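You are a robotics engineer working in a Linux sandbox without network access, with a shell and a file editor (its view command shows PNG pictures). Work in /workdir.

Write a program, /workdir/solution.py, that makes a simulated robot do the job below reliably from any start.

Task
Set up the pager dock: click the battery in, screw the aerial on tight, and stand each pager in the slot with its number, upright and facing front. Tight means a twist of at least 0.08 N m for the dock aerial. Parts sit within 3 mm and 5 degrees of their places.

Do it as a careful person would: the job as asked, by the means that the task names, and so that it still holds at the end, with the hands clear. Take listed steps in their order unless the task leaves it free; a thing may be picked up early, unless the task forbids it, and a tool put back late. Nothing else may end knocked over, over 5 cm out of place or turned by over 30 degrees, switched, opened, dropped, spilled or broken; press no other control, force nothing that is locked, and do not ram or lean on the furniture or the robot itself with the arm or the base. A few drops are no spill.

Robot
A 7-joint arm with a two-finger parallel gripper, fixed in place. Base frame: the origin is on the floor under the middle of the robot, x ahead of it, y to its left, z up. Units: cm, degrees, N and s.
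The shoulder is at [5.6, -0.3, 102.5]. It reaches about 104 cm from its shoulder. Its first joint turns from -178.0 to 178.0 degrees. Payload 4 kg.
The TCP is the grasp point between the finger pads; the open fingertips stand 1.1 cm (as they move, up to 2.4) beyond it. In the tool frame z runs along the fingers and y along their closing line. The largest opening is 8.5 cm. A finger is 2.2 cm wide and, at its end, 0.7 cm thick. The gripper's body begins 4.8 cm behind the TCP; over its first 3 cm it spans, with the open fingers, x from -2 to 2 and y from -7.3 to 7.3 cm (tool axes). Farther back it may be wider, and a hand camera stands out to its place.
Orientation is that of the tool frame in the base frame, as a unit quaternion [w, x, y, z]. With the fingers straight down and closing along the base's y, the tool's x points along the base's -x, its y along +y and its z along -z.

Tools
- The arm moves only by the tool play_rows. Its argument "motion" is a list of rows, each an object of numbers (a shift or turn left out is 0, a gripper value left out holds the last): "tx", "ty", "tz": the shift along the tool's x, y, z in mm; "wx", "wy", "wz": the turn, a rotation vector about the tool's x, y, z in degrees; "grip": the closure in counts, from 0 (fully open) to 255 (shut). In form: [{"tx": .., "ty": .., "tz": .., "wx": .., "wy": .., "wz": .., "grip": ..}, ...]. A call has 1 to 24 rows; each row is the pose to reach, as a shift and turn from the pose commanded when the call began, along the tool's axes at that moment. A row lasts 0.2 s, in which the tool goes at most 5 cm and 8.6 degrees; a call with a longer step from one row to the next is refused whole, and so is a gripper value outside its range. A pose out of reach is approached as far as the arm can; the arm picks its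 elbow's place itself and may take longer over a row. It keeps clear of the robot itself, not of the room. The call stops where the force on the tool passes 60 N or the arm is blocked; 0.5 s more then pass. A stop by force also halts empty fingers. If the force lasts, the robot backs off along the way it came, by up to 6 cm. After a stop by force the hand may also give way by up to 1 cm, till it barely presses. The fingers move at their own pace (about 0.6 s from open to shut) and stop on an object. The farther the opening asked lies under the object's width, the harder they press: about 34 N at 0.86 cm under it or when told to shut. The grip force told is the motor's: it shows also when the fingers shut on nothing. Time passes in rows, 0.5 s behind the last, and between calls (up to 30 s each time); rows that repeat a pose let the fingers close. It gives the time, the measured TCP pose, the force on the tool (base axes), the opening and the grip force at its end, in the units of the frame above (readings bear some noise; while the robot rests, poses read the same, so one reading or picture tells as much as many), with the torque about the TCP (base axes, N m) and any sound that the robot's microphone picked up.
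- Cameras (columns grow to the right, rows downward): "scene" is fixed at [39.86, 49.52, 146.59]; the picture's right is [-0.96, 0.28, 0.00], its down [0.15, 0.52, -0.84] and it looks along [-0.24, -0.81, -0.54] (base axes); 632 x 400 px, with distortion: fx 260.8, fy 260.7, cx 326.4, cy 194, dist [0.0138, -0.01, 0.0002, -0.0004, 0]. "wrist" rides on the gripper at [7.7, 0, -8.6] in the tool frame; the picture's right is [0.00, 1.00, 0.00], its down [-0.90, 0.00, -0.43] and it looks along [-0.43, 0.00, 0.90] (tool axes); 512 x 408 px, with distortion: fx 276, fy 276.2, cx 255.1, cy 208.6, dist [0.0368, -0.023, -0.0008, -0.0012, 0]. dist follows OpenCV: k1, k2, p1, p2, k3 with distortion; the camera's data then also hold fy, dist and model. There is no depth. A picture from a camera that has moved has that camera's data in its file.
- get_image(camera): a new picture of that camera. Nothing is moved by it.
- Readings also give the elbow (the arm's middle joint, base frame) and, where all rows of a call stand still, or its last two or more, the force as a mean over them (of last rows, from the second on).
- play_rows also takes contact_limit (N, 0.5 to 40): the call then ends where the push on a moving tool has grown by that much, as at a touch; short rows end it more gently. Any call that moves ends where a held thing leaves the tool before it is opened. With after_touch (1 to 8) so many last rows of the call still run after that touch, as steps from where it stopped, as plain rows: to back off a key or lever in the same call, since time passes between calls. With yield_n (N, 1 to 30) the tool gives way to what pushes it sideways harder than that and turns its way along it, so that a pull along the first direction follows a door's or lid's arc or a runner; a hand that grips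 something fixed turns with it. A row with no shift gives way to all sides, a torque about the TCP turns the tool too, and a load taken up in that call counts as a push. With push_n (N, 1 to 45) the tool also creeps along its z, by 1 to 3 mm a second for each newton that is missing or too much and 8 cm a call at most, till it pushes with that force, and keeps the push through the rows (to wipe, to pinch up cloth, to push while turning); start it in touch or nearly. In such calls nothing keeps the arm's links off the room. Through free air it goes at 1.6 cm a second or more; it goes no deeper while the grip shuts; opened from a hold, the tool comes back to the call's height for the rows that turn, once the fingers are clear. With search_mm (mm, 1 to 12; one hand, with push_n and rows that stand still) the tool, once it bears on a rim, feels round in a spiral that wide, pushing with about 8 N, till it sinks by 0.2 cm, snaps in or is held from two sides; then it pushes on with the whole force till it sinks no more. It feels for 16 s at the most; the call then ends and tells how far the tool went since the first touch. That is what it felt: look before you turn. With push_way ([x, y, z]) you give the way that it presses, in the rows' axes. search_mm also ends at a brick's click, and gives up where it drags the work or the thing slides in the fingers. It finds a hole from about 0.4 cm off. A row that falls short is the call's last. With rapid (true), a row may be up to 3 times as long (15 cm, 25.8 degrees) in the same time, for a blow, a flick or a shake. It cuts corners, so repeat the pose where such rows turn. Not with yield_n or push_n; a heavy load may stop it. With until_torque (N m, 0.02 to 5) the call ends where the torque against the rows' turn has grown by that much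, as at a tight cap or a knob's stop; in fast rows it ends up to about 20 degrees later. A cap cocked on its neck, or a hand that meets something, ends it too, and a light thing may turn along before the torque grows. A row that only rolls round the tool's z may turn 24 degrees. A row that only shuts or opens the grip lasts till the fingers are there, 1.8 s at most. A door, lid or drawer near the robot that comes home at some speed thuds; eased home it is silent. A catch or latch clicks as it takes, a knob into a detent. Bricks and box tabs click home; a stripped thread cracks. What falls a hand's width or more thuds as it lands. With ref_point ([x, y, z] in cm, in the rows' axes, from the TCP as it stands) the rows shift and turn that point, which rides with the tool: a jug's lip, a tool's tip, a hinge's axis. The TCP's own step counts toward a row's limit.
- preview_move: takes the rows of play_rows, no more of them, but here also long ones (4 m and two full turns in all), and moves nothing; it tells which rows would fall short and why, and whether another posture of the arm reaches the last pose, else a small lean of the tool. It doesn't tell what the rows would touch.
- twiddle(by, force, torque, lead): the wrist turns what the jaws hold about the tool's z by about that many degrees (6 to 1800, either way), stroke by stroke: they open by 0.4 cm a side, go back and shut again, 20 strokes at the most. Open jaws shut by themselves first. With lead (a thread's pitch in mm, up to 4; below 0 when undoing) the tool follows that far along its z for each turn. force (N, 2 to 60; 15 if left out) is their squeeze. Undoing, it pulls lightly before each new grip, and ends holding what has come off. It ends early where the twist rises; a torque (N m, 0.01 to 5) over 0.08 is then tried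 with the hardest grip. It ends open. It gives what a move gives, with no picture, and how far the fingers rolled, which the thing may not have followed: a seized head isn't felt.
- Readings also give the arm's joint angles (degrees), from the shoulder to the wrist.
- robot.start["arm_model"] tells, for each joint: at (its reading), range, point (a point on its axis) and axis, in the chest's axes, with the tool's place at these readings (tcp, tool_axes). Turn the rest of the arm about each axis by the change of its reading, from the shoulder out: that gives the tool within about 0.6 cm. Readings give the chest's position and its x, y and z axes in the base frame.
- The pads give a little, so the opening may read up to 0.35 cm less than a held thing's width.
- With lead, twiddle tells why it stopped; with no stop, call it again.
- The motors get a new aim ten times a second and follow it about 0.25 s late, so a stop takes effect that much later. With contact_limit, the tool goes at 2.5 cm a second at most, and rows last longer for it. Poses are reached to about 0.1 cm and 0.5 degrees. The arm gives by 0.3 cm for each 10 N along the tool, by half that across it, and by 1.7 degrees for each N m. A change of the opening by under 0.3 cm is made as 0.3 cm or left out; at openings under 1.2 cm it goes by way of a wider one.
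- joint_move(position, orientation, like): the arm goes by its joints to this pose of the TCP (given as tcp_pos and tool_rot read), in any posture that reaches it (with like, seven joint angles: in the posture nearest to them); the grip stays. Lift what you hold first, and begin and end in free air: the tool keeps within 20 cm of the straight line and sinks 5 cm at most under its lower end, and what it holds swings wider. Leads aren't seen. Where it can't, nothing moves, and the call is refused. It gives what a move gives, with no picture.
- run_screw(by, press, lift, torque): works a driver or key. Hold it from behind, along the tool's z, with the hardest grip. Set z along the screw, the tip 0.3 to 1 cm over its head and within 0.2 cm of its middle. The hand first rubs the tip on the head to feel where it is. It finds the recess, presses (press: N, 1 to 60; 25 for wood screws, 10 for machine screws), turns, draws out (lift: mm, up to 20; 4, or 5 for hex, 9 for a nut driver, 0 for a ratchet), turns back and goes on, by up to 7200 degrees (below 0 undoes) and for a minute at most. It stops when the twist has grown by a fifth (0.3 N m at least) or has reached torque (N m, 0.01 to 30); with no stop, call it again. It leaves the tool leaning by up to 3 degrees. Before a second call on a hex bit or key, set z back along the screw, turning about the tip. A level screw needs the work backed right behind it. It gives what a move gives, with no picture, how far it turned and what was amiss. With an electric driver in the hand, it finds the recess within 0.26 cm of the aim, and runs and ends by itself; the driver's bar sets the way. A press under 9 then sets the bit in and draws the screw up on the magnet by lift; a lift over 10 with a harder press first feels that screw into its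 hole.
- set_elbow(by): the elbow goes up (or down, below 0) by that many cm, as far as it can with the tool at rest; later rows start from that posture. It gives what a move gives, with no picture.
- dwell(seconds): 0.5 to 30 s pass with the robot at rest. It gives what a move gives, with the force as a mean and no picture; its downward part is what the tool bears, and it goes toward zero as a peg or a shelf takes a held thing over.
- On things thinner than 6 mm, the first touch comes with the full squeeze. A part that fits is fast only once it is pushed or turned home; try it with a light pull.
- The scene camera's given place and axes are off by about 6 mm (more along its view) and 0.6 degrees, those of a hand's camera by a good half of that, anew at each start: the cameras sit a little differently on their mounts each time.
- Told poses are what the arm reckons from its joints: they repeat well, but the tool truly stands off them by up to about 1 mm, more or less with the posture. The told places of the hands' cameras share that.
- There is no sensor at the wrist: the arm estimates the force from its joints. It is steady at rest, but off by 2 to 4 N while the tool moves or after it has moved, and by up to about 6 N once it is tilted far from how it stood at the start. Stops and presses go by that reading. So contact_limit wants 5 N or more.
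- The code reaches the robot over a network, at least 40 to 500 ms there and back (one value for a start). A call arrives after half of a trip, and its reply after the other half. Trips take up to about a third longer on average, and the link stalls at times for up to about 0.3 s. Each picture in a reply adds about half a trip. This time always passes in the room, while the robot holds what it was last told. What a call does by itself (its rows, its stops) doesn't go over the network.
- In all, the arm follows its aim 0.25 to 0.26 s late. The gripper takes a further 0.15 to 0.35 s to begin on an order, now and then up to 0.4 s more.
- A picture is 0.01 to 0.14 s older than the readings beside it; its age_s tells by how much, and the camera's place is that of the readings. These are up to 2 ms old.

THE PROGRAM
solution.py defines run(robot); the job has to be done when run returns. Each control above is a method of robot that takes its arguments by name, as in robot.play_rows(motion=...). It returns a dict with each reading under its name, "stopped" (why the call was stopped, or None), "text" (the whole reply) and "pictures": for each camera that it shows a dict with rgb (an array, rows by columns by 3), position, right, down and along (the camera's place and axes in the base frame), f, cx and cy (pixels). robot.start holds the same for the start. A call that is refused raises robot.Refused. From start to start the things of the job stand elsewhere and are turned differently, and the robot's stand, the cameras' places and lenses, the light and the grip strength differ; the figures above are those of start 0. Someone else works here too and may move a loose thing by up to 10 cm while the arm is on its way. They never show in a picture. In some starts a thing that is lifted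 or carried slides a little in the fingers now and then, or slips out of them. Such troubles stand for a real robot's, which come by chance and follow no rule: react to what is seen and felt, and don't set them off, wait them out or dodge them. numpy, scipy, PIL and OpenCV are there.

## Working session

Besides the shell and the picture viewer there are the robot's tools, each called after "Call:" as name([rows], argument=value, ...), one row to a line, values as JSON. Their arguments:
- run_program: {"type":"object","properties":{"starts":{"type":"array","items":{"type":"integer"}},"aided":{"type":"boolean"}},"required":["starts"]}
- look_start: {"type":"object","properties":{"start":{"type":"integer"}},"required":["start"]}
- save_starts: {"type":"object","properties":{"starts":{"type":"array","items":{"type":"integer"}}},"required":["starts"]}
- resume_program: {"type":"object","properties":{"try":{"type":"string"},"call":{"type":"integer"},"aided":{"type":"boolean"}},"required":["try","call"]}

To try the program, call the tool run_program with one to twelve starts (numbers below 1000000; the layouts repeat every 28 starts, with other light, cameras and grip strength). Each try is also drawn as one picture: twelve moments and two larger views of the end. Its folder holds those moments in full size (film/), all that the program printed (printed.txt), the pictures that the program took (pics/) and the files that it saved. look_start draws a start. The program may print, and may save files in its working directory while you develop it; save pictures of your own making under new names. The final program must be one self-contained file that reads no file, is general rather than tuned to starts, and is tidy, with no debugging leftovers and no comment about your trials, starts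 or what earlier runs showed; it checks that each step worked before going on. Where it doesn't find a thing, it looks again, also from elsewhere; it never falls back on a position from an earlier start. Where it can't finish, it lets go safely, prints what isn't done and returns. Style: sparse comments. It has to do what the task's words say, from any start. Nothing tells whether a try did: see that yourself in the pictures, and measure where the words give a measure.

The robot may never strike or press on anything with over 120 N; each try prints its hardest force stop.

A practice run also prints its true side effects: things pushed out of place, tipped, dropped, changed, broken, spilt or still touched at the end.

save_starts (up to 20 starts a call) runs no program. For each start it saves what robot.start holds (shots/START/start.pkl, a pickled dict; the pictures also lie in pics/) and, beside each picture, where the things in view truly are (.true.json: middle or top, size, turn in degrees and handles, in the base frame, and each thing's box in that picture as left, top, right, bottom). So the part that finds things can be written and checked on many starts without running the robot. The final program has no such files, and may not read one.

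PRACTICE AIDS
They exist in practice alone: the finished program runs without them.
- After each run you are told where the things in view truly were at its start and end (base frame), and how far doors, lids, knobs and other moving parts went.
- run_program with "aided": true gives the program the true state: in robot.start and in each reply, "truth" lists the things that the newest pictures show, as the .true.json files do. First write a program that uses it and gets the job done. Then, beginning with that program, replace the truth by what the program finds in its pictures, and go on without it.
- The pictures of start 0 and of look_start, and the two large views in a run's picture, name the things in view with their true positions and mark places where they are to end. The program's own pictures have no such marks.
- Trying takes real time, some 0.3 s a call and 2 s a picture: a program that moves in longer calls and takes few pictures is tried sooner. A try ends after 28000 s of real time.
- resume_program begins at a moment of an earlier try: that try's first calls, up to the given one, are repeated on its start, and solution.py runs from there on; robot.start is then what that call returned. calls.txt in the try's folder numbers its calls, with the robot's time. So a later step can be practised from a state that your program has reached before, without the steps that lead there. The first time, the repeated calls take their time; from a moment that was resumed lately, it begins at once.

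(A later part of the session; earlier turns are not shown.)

```bash
cd /workdir && cat src/d_parts.py src/e_find.py
```

```text
# ---------------------------------------------------------------- the parts' shapes

PLATE_TOP, SLEEVE_TOP, BAY_TOP, STUD_TOP = 2.2, 4.4, 2.9, 3.4
THREAD = (2.95, 2.55)  # the height of the aerial's foot where the thread takes, and when it is home
SLOTS = {n + 1: (3.6 if n >= 4 else -3.6, -7.78 + 3.4 * (n % 4)) for n in range(8)}
BAY, STUD = (-3.0, 7.54), (5.5, 7.73)
DOCK_BOXES = [box((-9, 9), (-10, 10), (0, PLATE_TOP)), box((-6.2, -1), (-8.85, 3.5), (0, SLEEVE_TOP)),
              box((1, 6.2), (-8.85, 3.5), (0, SLEEVE_TOP)), box((-6.1, 0.1), (5.4, 9.7), (0, BAY_TOP)),
              box((5.1, 5.9), (7.3, 8.1), (0, STUD_TOP))]
PAGER_BOXES = [box((-2.25, 2.25), (-4.6, 4.6), (-0.75, 0.75))]  # y towards the top end, z out of the face
BATTERY_BOXES = [box((-2.75, 2.75), (-1.75, 1.75), (-1.1, 1.1))]  # x along the lettering
AERIAL_BOXES = [box((-1.05, 1.05), (-1.05, 1.05), (0, 2)), box((-0.5, 0.5), (-0.5, 0.5), (2, 7))]
AERIAL_LYING = shift(z=1.09) @ turn(x=-97)  # on its side, the tip towards +y
LABEL = np.array(rectangle((-1.65, 1.65), (-0.27, 3.08), 0.75))
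RED_BAR = np.array(rectangle((-1.83, 1.83), (3.48, 4.16), 0.75))
CAP = np.array([(-2.2, 2.2), (4.36, 4.55), (-0.68, 0.68)])
DIGITS = """
....:++... ..::+++:.. ..:+++:... ...:++++.. .:++++++.. ...:+++:.. .:++++++:. ..::+++...
...:##+... ..+####+:. .:+####+.. ...+###+.. .:#####+.. ..+####+.. .:######:. ..+####+..
..:###+... .:##++##:. .:##++##.. ...+###+.. .:##+:::.. .:+#++##:. .:+++###:. .:##++##:.
..:+##+... .:##::##+. .:#+::##:. ..:####+.. .:##:::... .:##::++:. ....:+#+.. .:##::##:.
....+#+... .:#+::##:. ..::.+##:. ..:#++#+.. .:##+++:.. .:##:.::.. ....:##+.. .:##::##:.
....+#+... .:::::##:. ....+##+.. ..+#:+#+.. .:#####+.. .:##+++:.. ....+##:.. .:+####+..
....+#+... ....:+#+:. ....+##+.. ..+#:+#+.. .:++:+##:. .:#####+:. ...:+#+... ..+####+..
....+#+... ....:##:.. ....:+#+:. .:#+:+#+.. ..::.:##:. .:##++##:. ...:##:... .:##++##:.
....+#+... ...:##+... .:::.:##:. .:#+.+#+.. .:::.:##:. .:##::##:. ...+##:... .:##::##:.
....+#+... ..:+#+.... .+#+::##:. .+##+###:. .:#+::##:. .:##::##+. ...+#+.... .:##::##:.
....+#+:.. ..+##:.... .:#+::##:. .+######+. .:##::##:. .:##::##:. ..:##+.... .:##::##:.
....+#+... .:###+++:. .:##++#+:. .::::+##:. .:##+##+:. .:+##+##:. ..:##:.... .:######:.
....+#+... .:######:. .:+####:.. .....+#+.. ..+####:.. ..+####+.. ..+##:.... ..+####+..
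....:++... .:::++++:. ..::+::... .....:+:.. ...::::... ...::::... ..:+:..... ...:++:...
"""


def standardised(a):
    a = np.ravel(a) - np.mean(a)
    return a / (np.linalg.norm(a) + 1e-6)


DIGIT_INK = np.array([standardised([".:+#".index(c) for row in DIGITS.split()[n::8] for c in row]) for n in range(8)])


def rim(corners, channel=GREY, step=0.5):
    return outline(corners, channel, 0, step, inset=0.3)


def dock_shape():
    rims, solids = [], []
    for (x, y), a, b, wall, top in ([(c, 2.58, 1.06, 0.27, SLEEVE_TOP) for c in SLOTS.values()]
                                    + [(BAY, 3.12, 2.12, 0.31, BAY_TOP)]):
        z = (PLATE_TOP, top)
        for s in (-1, 1):
            solids += [box((x + s * a, x + s * (a - wall)), (y - b, y + b), z),
                       box((x - a, x + a), (y + s * b, y + s * (b - wall)), z)]
        rims += [rim(rectangle((x - a + w, x + a - w), (y - b + w, y + b - w), h)) for w in (0, wall) for h in z]
    return Shape(outline(ring(0.77, 2.45, 6, 30) + [*STUD, 0], YELLOW, 1), np.concatenate(rims), solids)


def block_rims(half, channel, step):
    x, y, z = half
    sides = [[(-x, s, -z), (x, s, -z), (x, s, z), (-x, s, z)] for s in (-y, y)]
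    rims = np.concatenate([rim(c, channel, step) for c in sides + [rectangle((-x, x), (-y, y), s) for s in (-z, z)]])
    return np.unique(np.round(rims[:, :3], 3), axis=0, return_index=True)[1], rims


def block_shape(boxes, channel, sign, rounding, marks=None):
    index, rims = block_rims(boxes[0][1] - rounding, channel, 0.3)
    return Shape(marks, rims[index], [(boxes[0][0], boxes[0][1] - rounding)], sign)


def finger_shape():
    rows = []
    for s in (-1, 1):
        y = s * (FULL_OPEN / 2 + 0.043)
        rows += [(-1.1, y, z, 0, 0, 1, -1, 0, 0, GREY) for z in np.linspace(-2.4, 0.5, 20)]
        rows += [(x, y, 1.16, 1, 0, 0, 0, 0, 1, GREY) for x in np.linspace(-0.5, 0.5, 10)]
        rows += [(0.865, y + s * k, 1.16, 0, 1, 0, 0, 0, 1, GREY) for k in np.linspace(0.2, 0.55, 6)]
    return Shape(np.array(rows))


def aerial_shape(view, T):
    """The aerial's outline as this view sees it."""
    eye = apply(inv(T), view.eye)
    facing, rows = heading(eye), []

    def add(r, z, angle, limb):
        out = np.array([np.cos(np.radians(angle)), np.sin(np.radians(angle)), 0])
        rows.append(np.r_[r * out + z * UP, UP if limb else np.cross(UP, out), out, GREY])

    for r, z in [(1.08, z) for z in np.arange(0.2, 1.5, 0.2)] + [(0.635 - 0.027 * z, z) for z in np.arange(2.3, 6.7, 0.2)]:
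        for s in (-1, 1):
            add(r, z, facing + s * np.degrees(np.arccos(min(r / np.hypot(*eye[:2]), 1))), True)
    for z, a in itertools.product((0, 2), np.linspace(-72, 72, 13)):
        add(1.07 - 0.03 * z, z, facing + a + 180 * ((eye[2] > z) == (z > 0)), False)
    sight = unit(eye - 6.6 * UP)
    across = unit(np.cross(UP, sight))
    for a in np.radians(np.linspace(20, 160, 7)):
        out = np.cos(a) * across + np.sin(a) * np.cross(sight, across)
        rows.append(np.r_[6.6 * UP + 0.47 * out, np.cross(sight, out), out, GREY])
    E = np.array(rows)
    beyond = eye + 3 * (E[:, :3] - eye)
    on_base = E[:, 2] < 2.01
    covered = np.where(on_base, hidden(eye, beyond, [(AERIAL_BOXES[1][0], AERIAL_BOXES[1][1] + [0.2, 0.2, -0.1])]),
                       hidden(eye, beyond, [(AERIAL_BOXES[0][0], AERIAL_BOXES[0][1] + 0.15)]))
    return Shape(E[~covered], silhouette=True)


def pager_shape(view, T):
    """The pager's print where it is in good view, else the outlines of its red cap and its body."""
    eye, rows = apply(inv(T), view.eye), []
    if unit(eye)[2] > 0.35:
        return PAGER_FACE
    for axis, side in ((0, 0), (0, 1), (1, 1), (2, 0), (2, 1)):
        if (eye[axis] - CAP[axis, side]) * (2 * side - 1) > 0.3:
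            face = np.roll(rectangle(CAP[axis - 2], CAP[axis - 1], CAP[axis, side]), axis + 1, 1)
            rows.append(outline(face, RED, 1, 0.25, 0.15))
    rows = np.concatenate(rows + [PAGER_FACE.marks])
    _, index, count = np.unique(np.round(rows[:, :3], 2), axis=0, return_index=True, return_counts=True)
    return Shape(rows[index[count == 1]], PAGER_BLOCK.rims, PAGER_BLOCK.solids)


DOCK = dock_shape()
FINGERS = finger_shape()
BATTERY = block_shape(BATTERY_BOXES, BLUE, 1, 0.05)
PAGER_FACE = Shape(np.concatenate(
    [outline(LABEL, GREY, 1, 0.2), outline(RED_BAR, RED, 1, 0.25)]
    + [outline(rectangle((s * 0.5, s * 0.93), (-4.4, -3.8), 0.75), YELLOW, 1, 0.15, 0.13) for s in (-1, 1)]),
    solids=PAGER_BOXES)
PAGER_BLOCK = block_shape(PAGER_BOXES, GREY, -1, 0.05)


# ---------------------------------------------------------------- finding things in pictures

FLAT = (1.0, 1.0, 0, 0, 0, 5)
FREE = (1.0, 1.0, 1.0, 15, 15, 10)


def shape_for(shape, view, T):
    return shape(view, T) if callable(shape) else shape


def refine(views, shape, T, slack=FLAT, reaches=(4, 3, 2, 2), others=(), axes=None, bloom=0.0):
    """Fits a thing's pose, moving it along the given axes (the room's, if none) about its origin."""
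    A = pose(np.eye(3) if axes is None else axes[:3, :3], T[:3, 3])
    used = np.flatnonzero(slack)
    spread, rest = np.eye(6)[used], inv(A) @ T

    def moved(v):
        return A @ nudge(v @ spread) @ rest

    jobs = [(w, shape_for(shape, w, T), others, lambda v, w=w: (moved(v), w.cam))
            for w in views if w.inside(w.project(T[:3, 3]), -60)]
    v, share = fit(jobs, np.array(slack)[used], reaches, bloom) if jobs else (np.zeros(len(used)), 0.0)
    return moved(v), share


def label_corners(view):
    """The corners of every white label with a red bar above it."""
    grey, found = view.layers[..., GREY], []
    bar = np.float32([[(x, 3.82) for x in np.linspace(-1.4, 1.4, 7)], [(x, 1.4) for x in (-1.3, 1.3, -1.2, 1.2, -1.1, 1.1, 1.3)]])
    for level in (0.6, 0.45, 0.8, 0.3, 1.0, 1.2, 0.2):
        for c in cv2.findContours((grey > level).astype(np.uint8), cv2.RETR_LIST, cv2.CHAIN_APPROX_SIMPLE)[0]:
            area = cv2.contourArea(c, oriented=True)
            if not 130 < -area < 40000:
                continue
            hull = cv2.convexHull(c, clockwise=True)
            quad = cv2.approxPolyDP(hull, 0.045 * cv2.arcLength(hull, True), True)[:, 0].astype(np.float32)
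            if len(quad) != 4 or not 0.7 < -area / cv2.contourArea(quad) < 1.35:
                continue
            if any(np.linalg.norm(quad.mean(0) - q.mean(0)) < 4 for q in found):
                continue
            redness = []
            for k in range(4):
                H = cv2.getPerspectiveTransform(np.float32(LABEL[:, :2]), np.roll(quad, k, 0))
                c = view.sample(view.colour, cv2.perspectiveTransform(bar, H))
                red = np.median((c[..., 0] - c[..., 1]) / (c[..., 0] + 0.08), 1)
                redness.append(red[0] - red[1])
            if max(redness) > 0.13:
                found.append(np.roll(quad, np.argmax(redness), 0))
    return found


def label_poses(view, quad):
    _, turns, shifts, _ = cv2.solvePnPGeneric(LABEL - 0.75 * UP, quad.astype(float), view.K, view.dist, flags=cv2.SOLVEPNP_IPPE)
    return [view.cam @ pose(cv2.Rodrigues(r)[0], t.ravel()) @ shift(z=-0.75) for r, t in zip(turns, shifts)]


def read_digit(view, T):
    """How well each of the digits 1 to 8 matches a pager's label."""
    ink = view.patch(T @ shift(z=0.75), np.linspace(-0.9, 0.9, 10), np.linspace(2.7, 0.1, 14))[..., GREY]
    return DIGIT_INK @ standardised(-ink)


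def find_pagers(view, table=None):
    """The pose and digit match of each pager whose label shows."""
    found = []
    for quad in label_corners(view):
        T, share = None, 0.0
        if table is not None:
            X = view.on_level(quad, table + 1.5)
            if np.abs(np.linalg.norm(X - np.roll(X, 1, 0), axis=1) - 3.2).max() < 0.7:
                up = X[2] + X[3] - X[0] - X[1] + np.cross(UP, X[1] + X[2] - X[0] - X[3])
                T, share = refine([view], PAGER_FACE, shift(*X.mean(0)) @ turn(z=heading(up) - 90) @ shift(*-LABEL.mean(0)))
        if share < 0.75:
            for start in label_poses(view, quad):
                loose, agree = refine([view], PAGER_FACE, start, (3, 3, 3, 20, 20, 20), (4, 3, 3, 2, 2))
                if agree > share + 0.15 * (T is not None and table is not None):
                    T, share = loose, agree
        if share > 0.55 and view.sees(apply(T, LABEL * [0.6, 1, 1])).all():
            digits = read_digit(view, T)
            if digits.max() > 0.65:
                found.append((T, digits))
    return found


def find_dock(view, table):
    """The dock's pose by its plan view, or None."""
    res, size = 0.5, 180
    plan = np.ones((46, 42, 2), np.float32) * np.float32([0.85, 0.9])
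    x, y = np.meshgrid((np.arange(42) - 20.5) * res, (np.arange(46) - 22.5) * res)
    plan[(np.abs(x) < 9) & (np.abs(y) < 10)] = (1, 0)
    for cx, cy, a, b, shade in [(*c, 2.7, 1.3, 0.4) for c in SLOTS.values()] + [(*BAY, 3.2, 2.2, 0.5), (*BAY, 2.6, 1.6, 0.9)]:
        plan[(np.abs(x - cx) < a) & (np.abs(y - cy) < b), 0] = shade
    plan[np.hypot(x - STUD[0], y - STUD[1]) < 0.8] = (0.6, 1.5)
    centre = view.on_level(view.K[:2, 2] * [1, 0.8], table + 3)[0]
    axis = (np.arange(size) - (size - 1) / 2) * res
    layers = np.dstack([view.layers[..., GREY], 4 * view.layers[..., YELLOW]]).clip(-1, 1.3)
    guesses = []
    for yaw in range(0, 360, 5):
        T = shift(*centre) @ turn(z=yaw)
        match = cv2.matchTemplate(view.patch(T, axis, axis, layers), plan, cv2.TM_CCOEFF_NORMED)
        _, score, _, (i, j) = cv2.minMaxLoc(match)
        guesses.append((score, T @ shift(axis[i] + 20.5 * res, axis[j] + 22.5 * res, -3)))
    score, T = max(guesses, key=lambda g: g[0])
    if score < 0.45:
        return None
    T, share = max((refine([view], DOCK, T @ shift(y=dy), (2, 2, 2, 0, 0, 5), (7, 5, 4, 3, 2, 2)) for dy in (0, -1.2, 1.2)),
                   key=lambda f: f[1])
    return T if share > 0.5 and view.sees(apply(T, [(*STUD, 3), (*BAY, 3), (0, -4, 4)])).all() else None


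def calibrate(views, dock, pagers, mount):
    """The hand camera's true mounting and the dock's pose, from the dock, the lying pagers and the open fingers."""
    def camera(w, v):
        return w.told @ mount @ nudge(v[:6])

    def dock_at(v):
        return dock @ shift(*v[6:9]) @ turn(z=v[9])

    def pager_at(k, v):
        x, y, yaw = v[10 + 3 * k:13 + 3 * k]
        return raised(pagers[k], v[8]) @ shift(x, y) @ turn(z=yaw)

    jobs = [(w, DOCK, (), lambda v, w=w: (dock_at(v), camera(w, v))) for w in views]
    jobs += [(w.unblocked(), FINGERS, (), lambda v, w=w: (w.tool, camera(w, v))) for w in views]
    jobs += [(w, PAGER_FACE, (), lambda v, w=w, k=k: (pager_at(k, v), camera(w, v)))
             for w in views for k, T in enumerate(pagers) if w.sees(apply(T, LABEL)).all()]
    v, share = fit(jobs, [0.4] * 6 + [1, 1, 1, 2] + [1, 1, 2] * len(pagers), (4, 3, 2, 2) if pagers else (7, 5, 4, 3, 2, 2), 1.0)
    return mount @ nudge(v[:6]), dock_at(v), share


def blobs(mask, least):
    n, labels, stats, _ = cv2.connectedComponentsWithStats(mask.astype(np.uint8))
    return [np.argwhere(labels == k)[:, ::-1].astype(float) for k in range(1, n) if stats[k, cv2.CC_STAT_AREA] >= least]


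def covered(view, boxes, grow=2):
    """The pixels that these boxes cover."""
    mask = np.zeros(view.rgb.shape[:2], np.uint8)
    for B, h in boxes:
        uv = view.project(apply(B, np.array(list(itertools.product((-1, 1), repeat=3))) * h))
        if (uv > -999).all():
            cv2.fillConvexPoly(mask, cv2.convexHull(np.round(uv).astype(np.int32)), 1)
    return cv2.dilate(mask, np.ones((2 * grow + 1,) * 2, np.uint8)) > 0


def seen_size(view, pixels, z):
    """The middle of a blob at height z, and its area across the line of sight."""
    X = view.on_level(pixels.mean(0), z)[0]
    depth = (X - view.eye) @ view.cam[:3, 2]
    return X, len(pixels) * (depth / view.K[0, 0]) ** 2 * depth / np.linalg.norm(X - view.eye)


def distinct(guesses, gap):
    kept = []
    for T in guesses:
        if not any(within(T, K, gap, 30) for K in kept):
            kept.append(T)
    return kept


def lettering(views, T):
    """Above 0 where the battery's large lettering lies on its +z face the right way round, below 0 if turned about."""
    contrast = []
    for w in views:
        if unit(w.eye - T[:3, 3]) @ T[:3, 2] > 0.4 and w.sees(apply(T, rectangle((-2, 2), (-1, 1), 1.1))).all():
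            c = w.patch(T @ shift(z=1.1), np.linspace(-2, 2, 25), np.array([0.5, 0.3, -0.3, -0.5]), w.colour)
            pale = (c[..., 0] / (c[..., 2] + 0.02)).mean(1)
            contrast.append(pale[:2].mean() - pale[2:].mean())
    return np.median(contrast) if contrast else 0.0


def find_battery(views, table, others):
    """The battery's pose as it lies on the table, or None."""
    spots = []
    for w in views:
        c = w.colour
        mask = (c[..., 2] - c[..., 0] > 0.3 * c[..., 2] + 0.03) & ~covered(w, w.blockers)
        for pixels in blobs(cv2.morphologyEx(mask.astype(np.uint8), cv2.MORPH_CLOSE, np.ones((7, 7))), 120):
            X, area = seen_size(w, pixels, table + 1.3)
            if 9 < area < 34:
                spots.append((w, shift(X[0], X[1], table)))
    best = (None, 0.6)
    for spot in distinct([T for _, T in spots], 1.5):
        first = next(w for w, T in spots if T is spot)
        for rest in (shift(z=1.1), shift(z=1.75) @ turn(x=90), shift(z=2.75) @ turn(y=90)):
            T, share = max((refine([first], BATTERY, spot @ turn(z=a) @ rest, (1, 1, 0, 0, 0, 20), (8, 6, 4, 2), others)
                            for a in range(0, 180, 30)), key=lambda f: f[1])
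            if share > 0.5:
                best = max(best, refine(views, BATTERY, T, others=others), key=lambda f: f[1])
            if share > 0.8:
                break
    if best[0] is None:
        return None
    return max((best[0] @ turn(*v) for v in ((0, 0, 0), (0, 0, 180), (180, 0, 0), (0, 180, 0))), key=lambda T: lettering(views, T))


def find_aerial(views, table, others):
    """The aerial's pose as it stands or lies on the table, or None."""
    guesses = []
    for w in views:
        grey = w.layers[..., GREY]
        mask = (grey < 0.55 * cv2.morphologyEx(grey, cv2.MORPH_CLOSE, np.ones((61, 61)))) & ~covered(w, w.blockers + others, 3)
        for pixels in blobs(mask, 80):
            X, area = seen_size(w, pixels, table + 1.5)
            if not 2.5 < area < 16:
                continue
            inner = np.zeros(mask.shape, np.uint8)
            inner[pixels[:, 1].astype(int), pixels[:, 0].astype(int)] = 1
            _, depth, _, thickest = cv2.minMaxLoc(cv2.distanceTransform(inner, cv2.DIST_L2, 5))
            base = w.on_level(np.array(thickest, float), table + 1.05)[0]
            if not 0.6 < depth * ((base - w.eye) @ w.cam[:3, 2]) / w.K[0, 0] < 1.6:
                continue
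            tip = w.on_level(pixels[np.linalg.norm(pixels - thickest, axis=1).argmax()], table + 0.5)[0]
            spot = shift(base[0], base[1], table)
            guesses.append((w, spot))
            if 4.5 < np.linalg.norm(tip - base) < 7.5:
                guesses.append((w, spot @ turn(z=heading(tip - base) - 90) @ shift(y=-1.1) @ AERIAL_LYING))
    rough = [refine([w], aerial_shape, T, (1, 1, 0, 0, 0, 8 * (T[2, 2] < 0.5)), (5, 3, 2), others) for w, T in guesses]
    best = (None, 0.6)
    for T in distinct([T for T, share in sorted(rough, key=lambda f: -f[1]) if share > 0.55], 1)[:6]:
        best = max(best, refine(views, aerial_shape, T, (1, 1, 0, 0, 0, 5 * (T[2, 2] < 0.5)), others=others), key=lambda f: f[1])
    return best[0]


def standing_points(a, b, table, known):
    """Points above the table that two views, a sideways step apart, agree on."""
    K, size = a.K, a.rgb.shape[1::-1]
    right = unit(b.eye - a.eye)
    down = unit(np.cross(a.cam[:3, 2], right))
    R = np.c_[right, down, np.cross(right, down)]
    flat, free = [], []
    for w in (a, b):
        maps = cv2.initUndistortRectifyMap(K, w.dist, R.T @ w.cam[:3, :3], K, size, cv2.CV_32FC1)
        flat.append(np.pad(cv2.remap(np.uint8(np.clip(w.colour * 170, 0, 255)), *maps, cv2.INTER_LINEAR), ((0, 0), (128, 0), (0, 0))))
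        free.append(cv2.remap(np.uint8(~covered(w, w.blockers + known, 5)), *maps, cv2.INTER_NEAREST) > 0)
    matcher = cv2.StereoSGBM_create(0, 128, 7, P1=600, P2=4000, disp12MaxDiff=1, uniquenessRatio=15, speckleWindowSize=120, speckleRange=1)
    shifts = matcher.compute(*flat)[:, 128:] / 16
    left, right = [f[:, 128:].astype(np.float32).mean(2) for f in flat]
    v, u = np.mgrid[:size[1], :size[0]].astype(np.float32)
    there = np.float32(u - shifts)
    other = cv2.remap(right, there, v, cv2.INTER_LINEAR)

    def spread(p, q):
        return cv2.blur(p * q, (9, 9)) - cv2.blur(p, (9, 9)) * cv2.blur(q, (9, 9))

    agree = spread(left, other) / np.sqrt(np.maximum(spread(left, left) * spread(other, other), 1))
    good = ((shifts > 5) & (agree > 0.9) & (np.abs(cv2.Sobel(left, cv2.CV_32F, 1, 0)) > 25) & free[0] & (there > 6)
            & (u < size[0] - 6) & (cv2.remap(np.uint8(free[1]), there, v, cv2.INTER_NEAREST) > 0))
    depth = K[0, 0] * np.linalg.norm(b.eye - a.eye) / shifts[good]
    X = a.eye + (np.c_[u[good], v[good], np.ones(len(depth))] @ inv(K).T * depth[:, None]) @ R.T
    return X[(X[:, 2] > table + 2) & (depth < 70)]
```

```bash
cd /workdir && cat src/f_robot.py src/g_world.py
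```

```text
# ---------------------------------------------------------------- the robot's controls

def between(A, B, s):
    v = offset(A, B)
    return A @ nudge(v * s)


def route_poses(route, step, swing):
    """Poses along straight legs, at most step (cm) and swing (degrees) apart, without the first."""
    out = []
    for A, B in zip(route, route[1:]):
        d, a = apart(A, B)
        n = max(1, int(np.ceil(max(d / step, a / swing) - 1e-6)))
        out += [between(A, B, (k + 1) / n) for k in range(n)]
    return out


class Arm:
    def __init__(self, robot):
        self.robot, self.kin, self.mount = robot, Kinematics(robot.start), np.eye(4)
        self.note(robot.start)
        self.lens = inv(self.T) @ View(robot.start["pictures"]["wrist"]).told

    def note(self, reply, goal=None, touching=False):
        """Takes in a reply; tells whether the goal was reached. The aim is the pose that rows count from."""
        w, x, y, z = reply["tool_rot"]
        self.T = pose(Rotation.from_quat([x, y, z, w]).as_matrix(), reply["tcp_pos"])
        self.q, self.width, self.reply = np.array(reply["joint angles"]), reply["width"], reply
        self.aim = self.T
        if goal is None or "now the measured one" in reply["text"]:
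            return False
        sag = self.T[2, 3] - goal[2, 3]
        if within(self.T, raised(goal, sag), 0.4 if touching else 0.2, 1.8):
            self.aim = raised(goal, sag * (abs(sag) > 0.1))
        return not reply["stopped"] and within(self.T, goal, 0.5, 2)

    def heard(self, sound):
        return any(line.startswith("heard") and sound in line for line in self.reply["text"].splitlines())

    def look(self):
        view = View(self.robot.get_image(camera="wrist")["pictures"]["wrist"], self.mount)
        self.T = view.tool = view.told @ inv(self.lens)
        hand = finger_boxes(self.width) + knuckle_boxes(self.width) + HAND_BODY[:1]
        view.blockers = placed(self.T, [(B, h + 0.2) for B, h in hand])
        return view

    def rows(self, poses):
        keys = ("tx", "ty", "tz", "wx", "wy", "wz")
        return [dict(zip(keys, (offset(self.aim, P) * [10, 10, 10, 1, 1, 1]).tolist())) for P in poses]

    def reaches(self, route):
        poses = route_poses([self.aim, *route], 100, 100)
        return not self.robot.preview_move(motion=self.rows(poses)).get("would fall short")

    def glide(self, *route, step=2.0, swing=6.0, **options):
        """Goes along straight legs; tells whether the last pose was reached."""
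        poses = route_poses([self.aim, *route], step, swing)
        for _ in range(4 + len(poses) // 24):
            piece, width = poses[:24], self.width
            if self.note(self.robot.play_rows(motion=self.rows(piece), **options), piece[-1], bool(options)):
                poses = poses[24:]
            elif "held" in (self.reply["stopped"] or "") and abs(self.width - width) < 0.3:
                poses = poses[np.argmin([np.dot(apart(self.T, P), (1 / step, 1 / swing)) for P in piece]):]
            else:
                break
            if not poses:
                return True
        return False

    def settle(self, T):
        for _ in range(2):
            if not within(self.aim, T, 0.03, 0.3):
                self.glide(T, step=0.5)

    def rise(self, h):
        return self.glide(raised(self.aim, h), step=1)

    def lower(self, T, force=7, step=0.2):
        return self.glide(T, step=step, contact_limit=force)

    def grip(self, width):
        counts = int(round(np.clip(255 * (1 - width / FULL_OPEN), 0, 255)))
        self.note(self.robot.play_rows(motion=[{"grip": counts}]), self.aim, True)

    def press(self, force, seconds, **options):
        """Pushes straight down."""
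        down = (-self.aim[2, :3]).tolist()
        self.note(self.robot.play_rows(motion=[{}] * int(5 * seconds), push_n=force, push_way=down, **options), self.aim, True)

    def swing_to(self, T, like):
        x, y, z, w = Rotation.from_matrix(T[:3, :3]).as_quat()
        try:
            return self.note(self.robot.joint_move(position=T[:3, 3].tolist(), orientation=[w, x, y, z], like=like.tolist()), T)
        except self.robot.Refused:
            return False


# ---------------------------------------------------------------- what is known of the table

Grasp = namedtuple("Grasp", "G width cost final")  # G: the tool's pose in the part's frame
Move = namedtuple("Move", "grasp to final")
SPARES = (1.5, 1.1, 0.7)  # how much wider than a part the fingers open
HOVER = 7.0
AMPLE = 3.0


def pinches(frame, width, level, spots, leans, cost=0.0, final=False):
    """Grasps that close along the frame's x and come from its +z side, the fingertips down to the level."""
    grasps = []
    for (k, y), lean, flip in itertools.product(enumerate(spots), leans, (0, 180)):
        corner = 1.1 * np.sin(np.radians(lean))
        tips = frame @ shift(0, y - corner, level + abs(corner)) @ turn(x=-lean) @ HAND_DOWN @ turn(z=flip)
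        grasps.append(Grasp(tips @ shift(z=-tip_reach(width)), width, cost + 0.3 * k + abs(lean) / 40, final))
    return grasps


class Part:
    """A thing to be put in. Its seats are poses on the dock; it meets their rim when it is `lead` above them."""

    def __init__(self, name, boxes, shape, grasps, rests, seats, lead):
        self.name, self.boxes, self.shape, self.grasps = name, boxes, shape, grasps
        self.rests, self.seats, self.lead = rests, seats, lead
        self.points = skin(boxes, 0.75)
        self.T, self.seated, self.done, self.tried = None, False, False, []


def pager(number):
    over, slot = turn(y=180), shift(*SLOTS[number], PLATE_TOP + 4.6) @ turn(x=90)
    grasps = pinches(np.eye(4), 4.5, -0.5, (1.5, 3.0, 0.2), (25, 30, 35, 40, 45, 55), final=True)
    grasps += pinches(np.eye(4), 4.5, -0.5, (0, 2.5, -2.5), (0, 15, -15, -30, -45))
    grasps += pinches(over, 4.5, -0.5, (1.5, 3.0), (30, 40, 50, 60), 0.5, final=True)
    grasps += pinches(over, 4.5, -0.5, (0, 2.5, -2.5), (0, 20, -20, -40))
    grasps += pinches(turn(x=-90), 4.5, 2.4, (0,), (0, 20, -20), 1.0, final=True)
    grasps += [g for s in (90, -90) for g in pinches(turn(y=s), 1.5, -0.3, (2.0,), (0, 30, 45, 60), 1.0)]
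    rests = [shift(z=0.75), shift(z=0.75) @ over, shift(z=2.25) @ turn(y=90), shift(z=2.25) @ turn(y=-90), shift(z=4.6) @ turn(x=90)]
    part = Part(f"pager {number}", PAGER_BOXES, pager_shape, grasps, rests, [slot], SLEEVE_TOP - PLATE_TOP)
    part.number = number
    return part


def battery():
    grasps = []
    for yaw, width in ((0, 5.5), (90, 3.5)):
        grasps += pinches(turn(z=yaw), width, -0.15, (0,), (0, 12, -12, 22, -22, 32, -32), final=True)
        for side in (0, 180):
            grasps += pinches(turn(x=side) @ turn(z=yaw), width, -0.8, (0,), (0, 30, -30, 45, -45, 60, -60), 0.2)
    rests = [shift(z=1.1), shift(z=1.75) @ turn(x=90), shift(z=1.75) @ turn(x=-90), shift(z=1.1) @ turn(x=180)]
    return Part("battery", BATTERY_BOXES, BATTERY, grasps, rests, [shift(*BAY, PLATE_TOP + 1.1)], BAY_TOP - PLATE_TOP)


def aerial():
    spins = [turn(z=a) for a in range(0, 360, 30)]
    grasps = [g for R in spins[:6] for g in pinches(R, 2.2, 0.35, (0,), (0, 15, -15, 30, -30, 45, -45), final=True)]
    grasps += pinches(turn(x=90), 2.2, -0.62, (1.1,), (0, -20, -40))
    grasps += pinches(turn(x=90), 2.2, -0.62, (1.8,), (12, 20, 28, 35, 45, 55))
    seats = [shift(*STUD, THREAD[0]) @ R for R in spins]
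    return Part("aerial", AERIAL_BOXES, aerial_shape, grasps, [np.eye(4), AERIAL_LYING], seats, STUD_TOP - THREAD[0])


@functools.lru_cache(None)
def hand_points(width):
    """Points on the hand and the wrist, and the margin that each is to keep."""
    wrist = [box((-4.5, 4.5), (-4.5, 4.5), (-36, -16))]
    groups = ((finger_boxes(width), 0.6, 0.1), (knuckle_boxes(width), 1.1, 0.25), (HAND_BODY, 1.3, 0.5), (wrist, 2.3, 0.8))
    points = [skin(boxes, step) for boxes, step, _ in groups]
    points[-1][:, :2] = 4.6 * unit(points[-1][:, :2])
    margins = np.repeat([g[2] for g in groups], [len(p) for p in points])
    points = np.concatenate(points)
    outer = box_distance(points, [b for g in groups for b in g[0]]) > -0.05
    return points[outer], margins[outer]


class World:
    def __init__(self, unknown_below):
        self.unknown_below, self.table, self.dock, self.clutter, self.top = unknown_below, None, None, None, None
        self.battery, self.aerial = battery(), aerial()
        self.pagers = {n: pager(n) for n in SLOTS}
        self.parts = [self.battery, self.aerial, *self.pagers.values()]

    def solids(self, *skip):
        groups = [placed(p.T, p.boxes) for p in self.parts if p.T is not None and p not in skip]
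        return groups + ([placed(self.dock, DOCK_BOXES)] if self.dock is not None else [])

    def boxes(self, *skip):
        return [b for group in self.solids(*skip) for b in group]

    def dark(self, *skip):
        """The boxes of all that stands out from the table and from the dock's plate."""
        return [b for group in self.solids(*skip)[:-1] for b in group] + placed(self.dock, DOCK_BOXES[1:-1])

    def map_clutter(self, points):
        """Whatever stands above the table counts as solid down to it."""
        size = (140, 140, 48)
        self.corner = np.r_[self.dock[:2, 3] - 70, self.table]
        points = points[box_distance(points, self.boxes()) > 1.2]
        if len(points):
            points = points[cKDTree(points).query_ball_point(points, 1.0, return_length=True) >= 12]
        cells = np.round(points - self.corner).astype(int)
        cells = cells[((cells >= 0) & (cells < size)).all(1)]
        height = np.zeros(size[:2])
        np.maximum.at(height, (cells[:, 0], cells[:, 1]), cells[:, 2] + 1)
        height[0, 0] = 1
        self.clutter = ndimage.distance_transform_edt(np.arange(size[2]) >= height[..., None]).astype(np.float32)
        self.unknown_below = -np.inf

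    def distance(self, X, *skip):
        """From points to the nearest thing on the table."""
        flat = X.reshape(-1, 3)
        d = np.minimum(flat[:, 2] - self.unknown_below, 3 * AMPLE)
        if self.clutter is not None:
            d = np.minimum(d, ndimage.map_coordinates(self.clutter, (flat - self.corner).T, order=1, mode="nearest") - 1.2)
        for boxes in self.solids(*skip):
            reach = np.linalg.norm(boxes[0][1]) + 2 * AMPLE + 2
            near = np.flatnonzero(((flat - boxes[0][0][:3, 3]) ** 2).sum(1) < reach ** 2)
            d[near] = np.minimum(d[near], box_distance(flat[near], boxes))
        return d.reshape(X.shape[:-1])

    def room(self, poses, width, *skip, load=None):
        """The clearance that the hand, with its load of points, has to spare at each pose."""
        points, margins = hand_points(round(width, 1))
        if load is not None:
            points, margins = np.r_[points, load], np.r_[margins, np.zeros(len(load))]
        X = apply(np.reshape(poses, (-1, 4, 4)), points)
        spare = self.distance(X, *skip) - margins
        if self.table is not None:
            above = X[..., 2] - self.table - margins
            spare = np.minimum(spare, np.where((margins > 0.2) | (above < 0), above, AMPLE))
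        return spare.min(1)


class Planner:
    """Chooses grasps, and resting places on the way where one grasp won't do."""

    def __init__(self, world, kin):
        self.world, self.kin = world, kin

    def strain(self, poses):
        """How awkward each pose is for the arm (inf: out of reach, or a link meets something)."""
        q, cost = self.kin.postures(poses)
        best = cost.argmin(1)
        rows = np.arange(len(best))
        links = self.kin.links(q[rows, best])[1]
        return np.where(self.world.distance(links[:, 4:16]).min(1) > 6, cost[rows, best], np.inf)

    def rate(self, part, T, grasps):
        """The cost of coming down on, or leaving, the part at T with each grasp."""
        poses = np.array([T @ g.G for g in grasps]).reshape(-1, 4, 4)
        cost = np.where(poses[:, 2, 2] < -0.25, 0.0, np.inf)
        live = np.flatnonzero(np.isfinite(cost))
        if len(live):
            cost[live] = np.maximum(self.strain(poses[live]), self.strain(raised(poses[live], HOVER)))
        for width in {g.width for g in grasps}:
            for spare, h in ((SPARES[-1], 0), (0, 0), (SPARES[-1], 2), (SPARES[-1], 4.5), (SPARES[-1], HOVER)):
                live = [i for i, g in enumerate(grasps) if g.width == width and cost[i] < 6]
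                if live:
                    room = self.world.room(raised(poses[live], h), width + spare, part)
                    cost[live] += np.where(room > 0, np.maximum(0, 1 - room / 0.8) * 0.7, np.inf)
        return np.where(cost < 6, cost, np.inf)

    def opening(self, part, T, width):
        """The widest opening for which there is room on the way down to the tool pose T."""
        poses = [raised(T, h) for h in (0, 2, 4.5, HOVER)]
        return next((width + s for s in SPARES if self.world.room(poses, width + s, part).min() > 0.1), width + SPARES[-1])

    def spots(self, part, rest):
        """Free places where the part can rest on the table, the handiest first."""
        world = self.world
        low, high = world.top.min(0), world.top.max(0)
        xy = [p for p in itertools.product(np.arange(low[0], high[0], 3.0), np.arange(low[1], high[1], 3.0))
              if cv2.pointPolygonTest(world.top, p, True) > 2]
        facing = heading(world.dock[:3, 0])
        poses = np.array([shift(*p, world.table) @ turn(z=facing + a) @ rest for p in xy for a in range(0, 360, 30)])
        X = apply(poses, skin(part.boxes, 2.3))
        room = world.distance(X, part).min(1)
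        outside = -np.array([min(cv2.pointPolygonTest(world.top, tuple(p), True) for p in x[::3, :2]) for x in X])
        effort = np.array([np.dot(apart(part.T, S), (0.03, 0.004)) for S in poses]) + np.maximum(0, 1 - room / 4)
        return [(effort[i], poses[i]) for i in np.argsort(effort) if room[i] > 1.5 and outside[i] < 0.5]

    def stopovers(self, part, ahead, wanted, thorough=False):
        """The cost from holding the part with each wanted grasp to its seat, with one more stop on the table, and that stop."""
        grasps, bias = part.grasps, np.array([g.cost for g in part.grasps])
        costs, stops = np.full(len(grasps), np.inf), [None] * len(grasps)
        for k, rest in enumerate(part.rests):
            upper = [(rest @ g.G)[2, 2] < -0.35 and apply(rest @ g.G, hand_points(g.width)[0])[:, 2].min() > 0 for g in grasps]
            first = np.array([j for j in wanted if upper[j]][:30], int)
            then = [j for j in np.argsort(ahead + bias) if upper[j] and np.isfinite(ahead[j])][:14]
            spots, hits = self.spots(part, rest) if len(first) and then else [], 0
            for effort, S in spots[:60] + spots[60::max(1, len(spots) // 150) | 1]:
                onward = (self.rate(part, S, [grasps[j] for j in then]) + (ahead + bias)[then]).min()
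                if np.isfinite(onward):
                    cost = self.rate(part, S, [grasps[j] for j in first]) + onward + effort + 1 + 2 * (k > 0)
                    for j, c in zip(first, cost):
                        costs[j], stops[j] = min((costs[j], stops[j]), (c, S), key=lambda f: f[0])
                    hits += np.isfinite(cost).any()
                if hits >= 25:
                    break
            if hits >= 25 and not thorough:
                break
        return costs, stops

    def next_move(self, part):
        """The grasp to take now, and the part's next pose: in its seat, or on the table."""
        grasps, bias = part.grasps, np.array([g.cost for g in part.grasps])
        here = self.rate(part, part.T, grasps) + bias
        for T in part.tried:
            here += [2 * within(T, part.T @ g.G, 4, 18) for g in grasps]
        if not np.isfinite(here).any():
            raise Cramped(f"no room for the hand at the {part.name}")
        finals = [i for i, g in enumerate(grasps) if g.final]
        seats = [self.world.dock @ S for S in part.seats]
        there = np.full((len(seats), len(grasps)), np.inf)
        there[:, finals] = [self.rate(part, S, [grasps[i] for i in finals]) for S in seats]
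        k, i = np.unravel_index((here + there).argmin(), there.shape)
        direct, ahead = here[i] + there[k, i], there.min(0)
        for _ in range(3 * (direct > 5.5)):
            costs, stops = self.stopovers(part, ahead, np.argsort(here)[:np.isfinite(here).sum()])
            j = (here + costs).argmin()
            if here[j] + costs[j] < direct + 3:
                return Move(grasps[j], stops[j], False)
            if np.isfinite(direct):
                break
            ahead = np.minimum(ahead, self.stopovers(part, ahead, [j for j in np.argsort(bias) if np.isinf(ahead[j])], True)[0])
        if not np.isfinite(direct):
            raise Trouble(f"found no way to turn the {part.name} for its place")
        return Move(grasps[i], part.seats[k], True)

    def stroke(self, part):
        """Tool poses, 15 degrees apart, for one clockwise stroke on the aerial."""
        grasps, best = pinches(np.eye(4), 2.2, 0.4, (0,), (0, 10, 20, 30, 40)), (np.inf, None)
        spins = [self.world.dock @ part.seats[0] @ turn(z=-a) for a in range(0, 360, 15)]
        costs = np.array([self.rate(part, S, grasps) for S in spins]) + [g.cost for g in grasps]
        for (steps, extra), k in itertools.product(((6, 0), (4, 1), (2, 3)), range(len(spins))):
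            run = (k + np.arange(steps + 1)) % len(spins)
            cost = costs[run].max(0) + extra
            best = min(best, (cost.min(), [spins[j] @ grasps[cost.argmin()].G for j in run]), key=lambda f: f[0])
        if best[1] is None:
            raise Trouble("no room to turn the aerial")
        return best[1]
```

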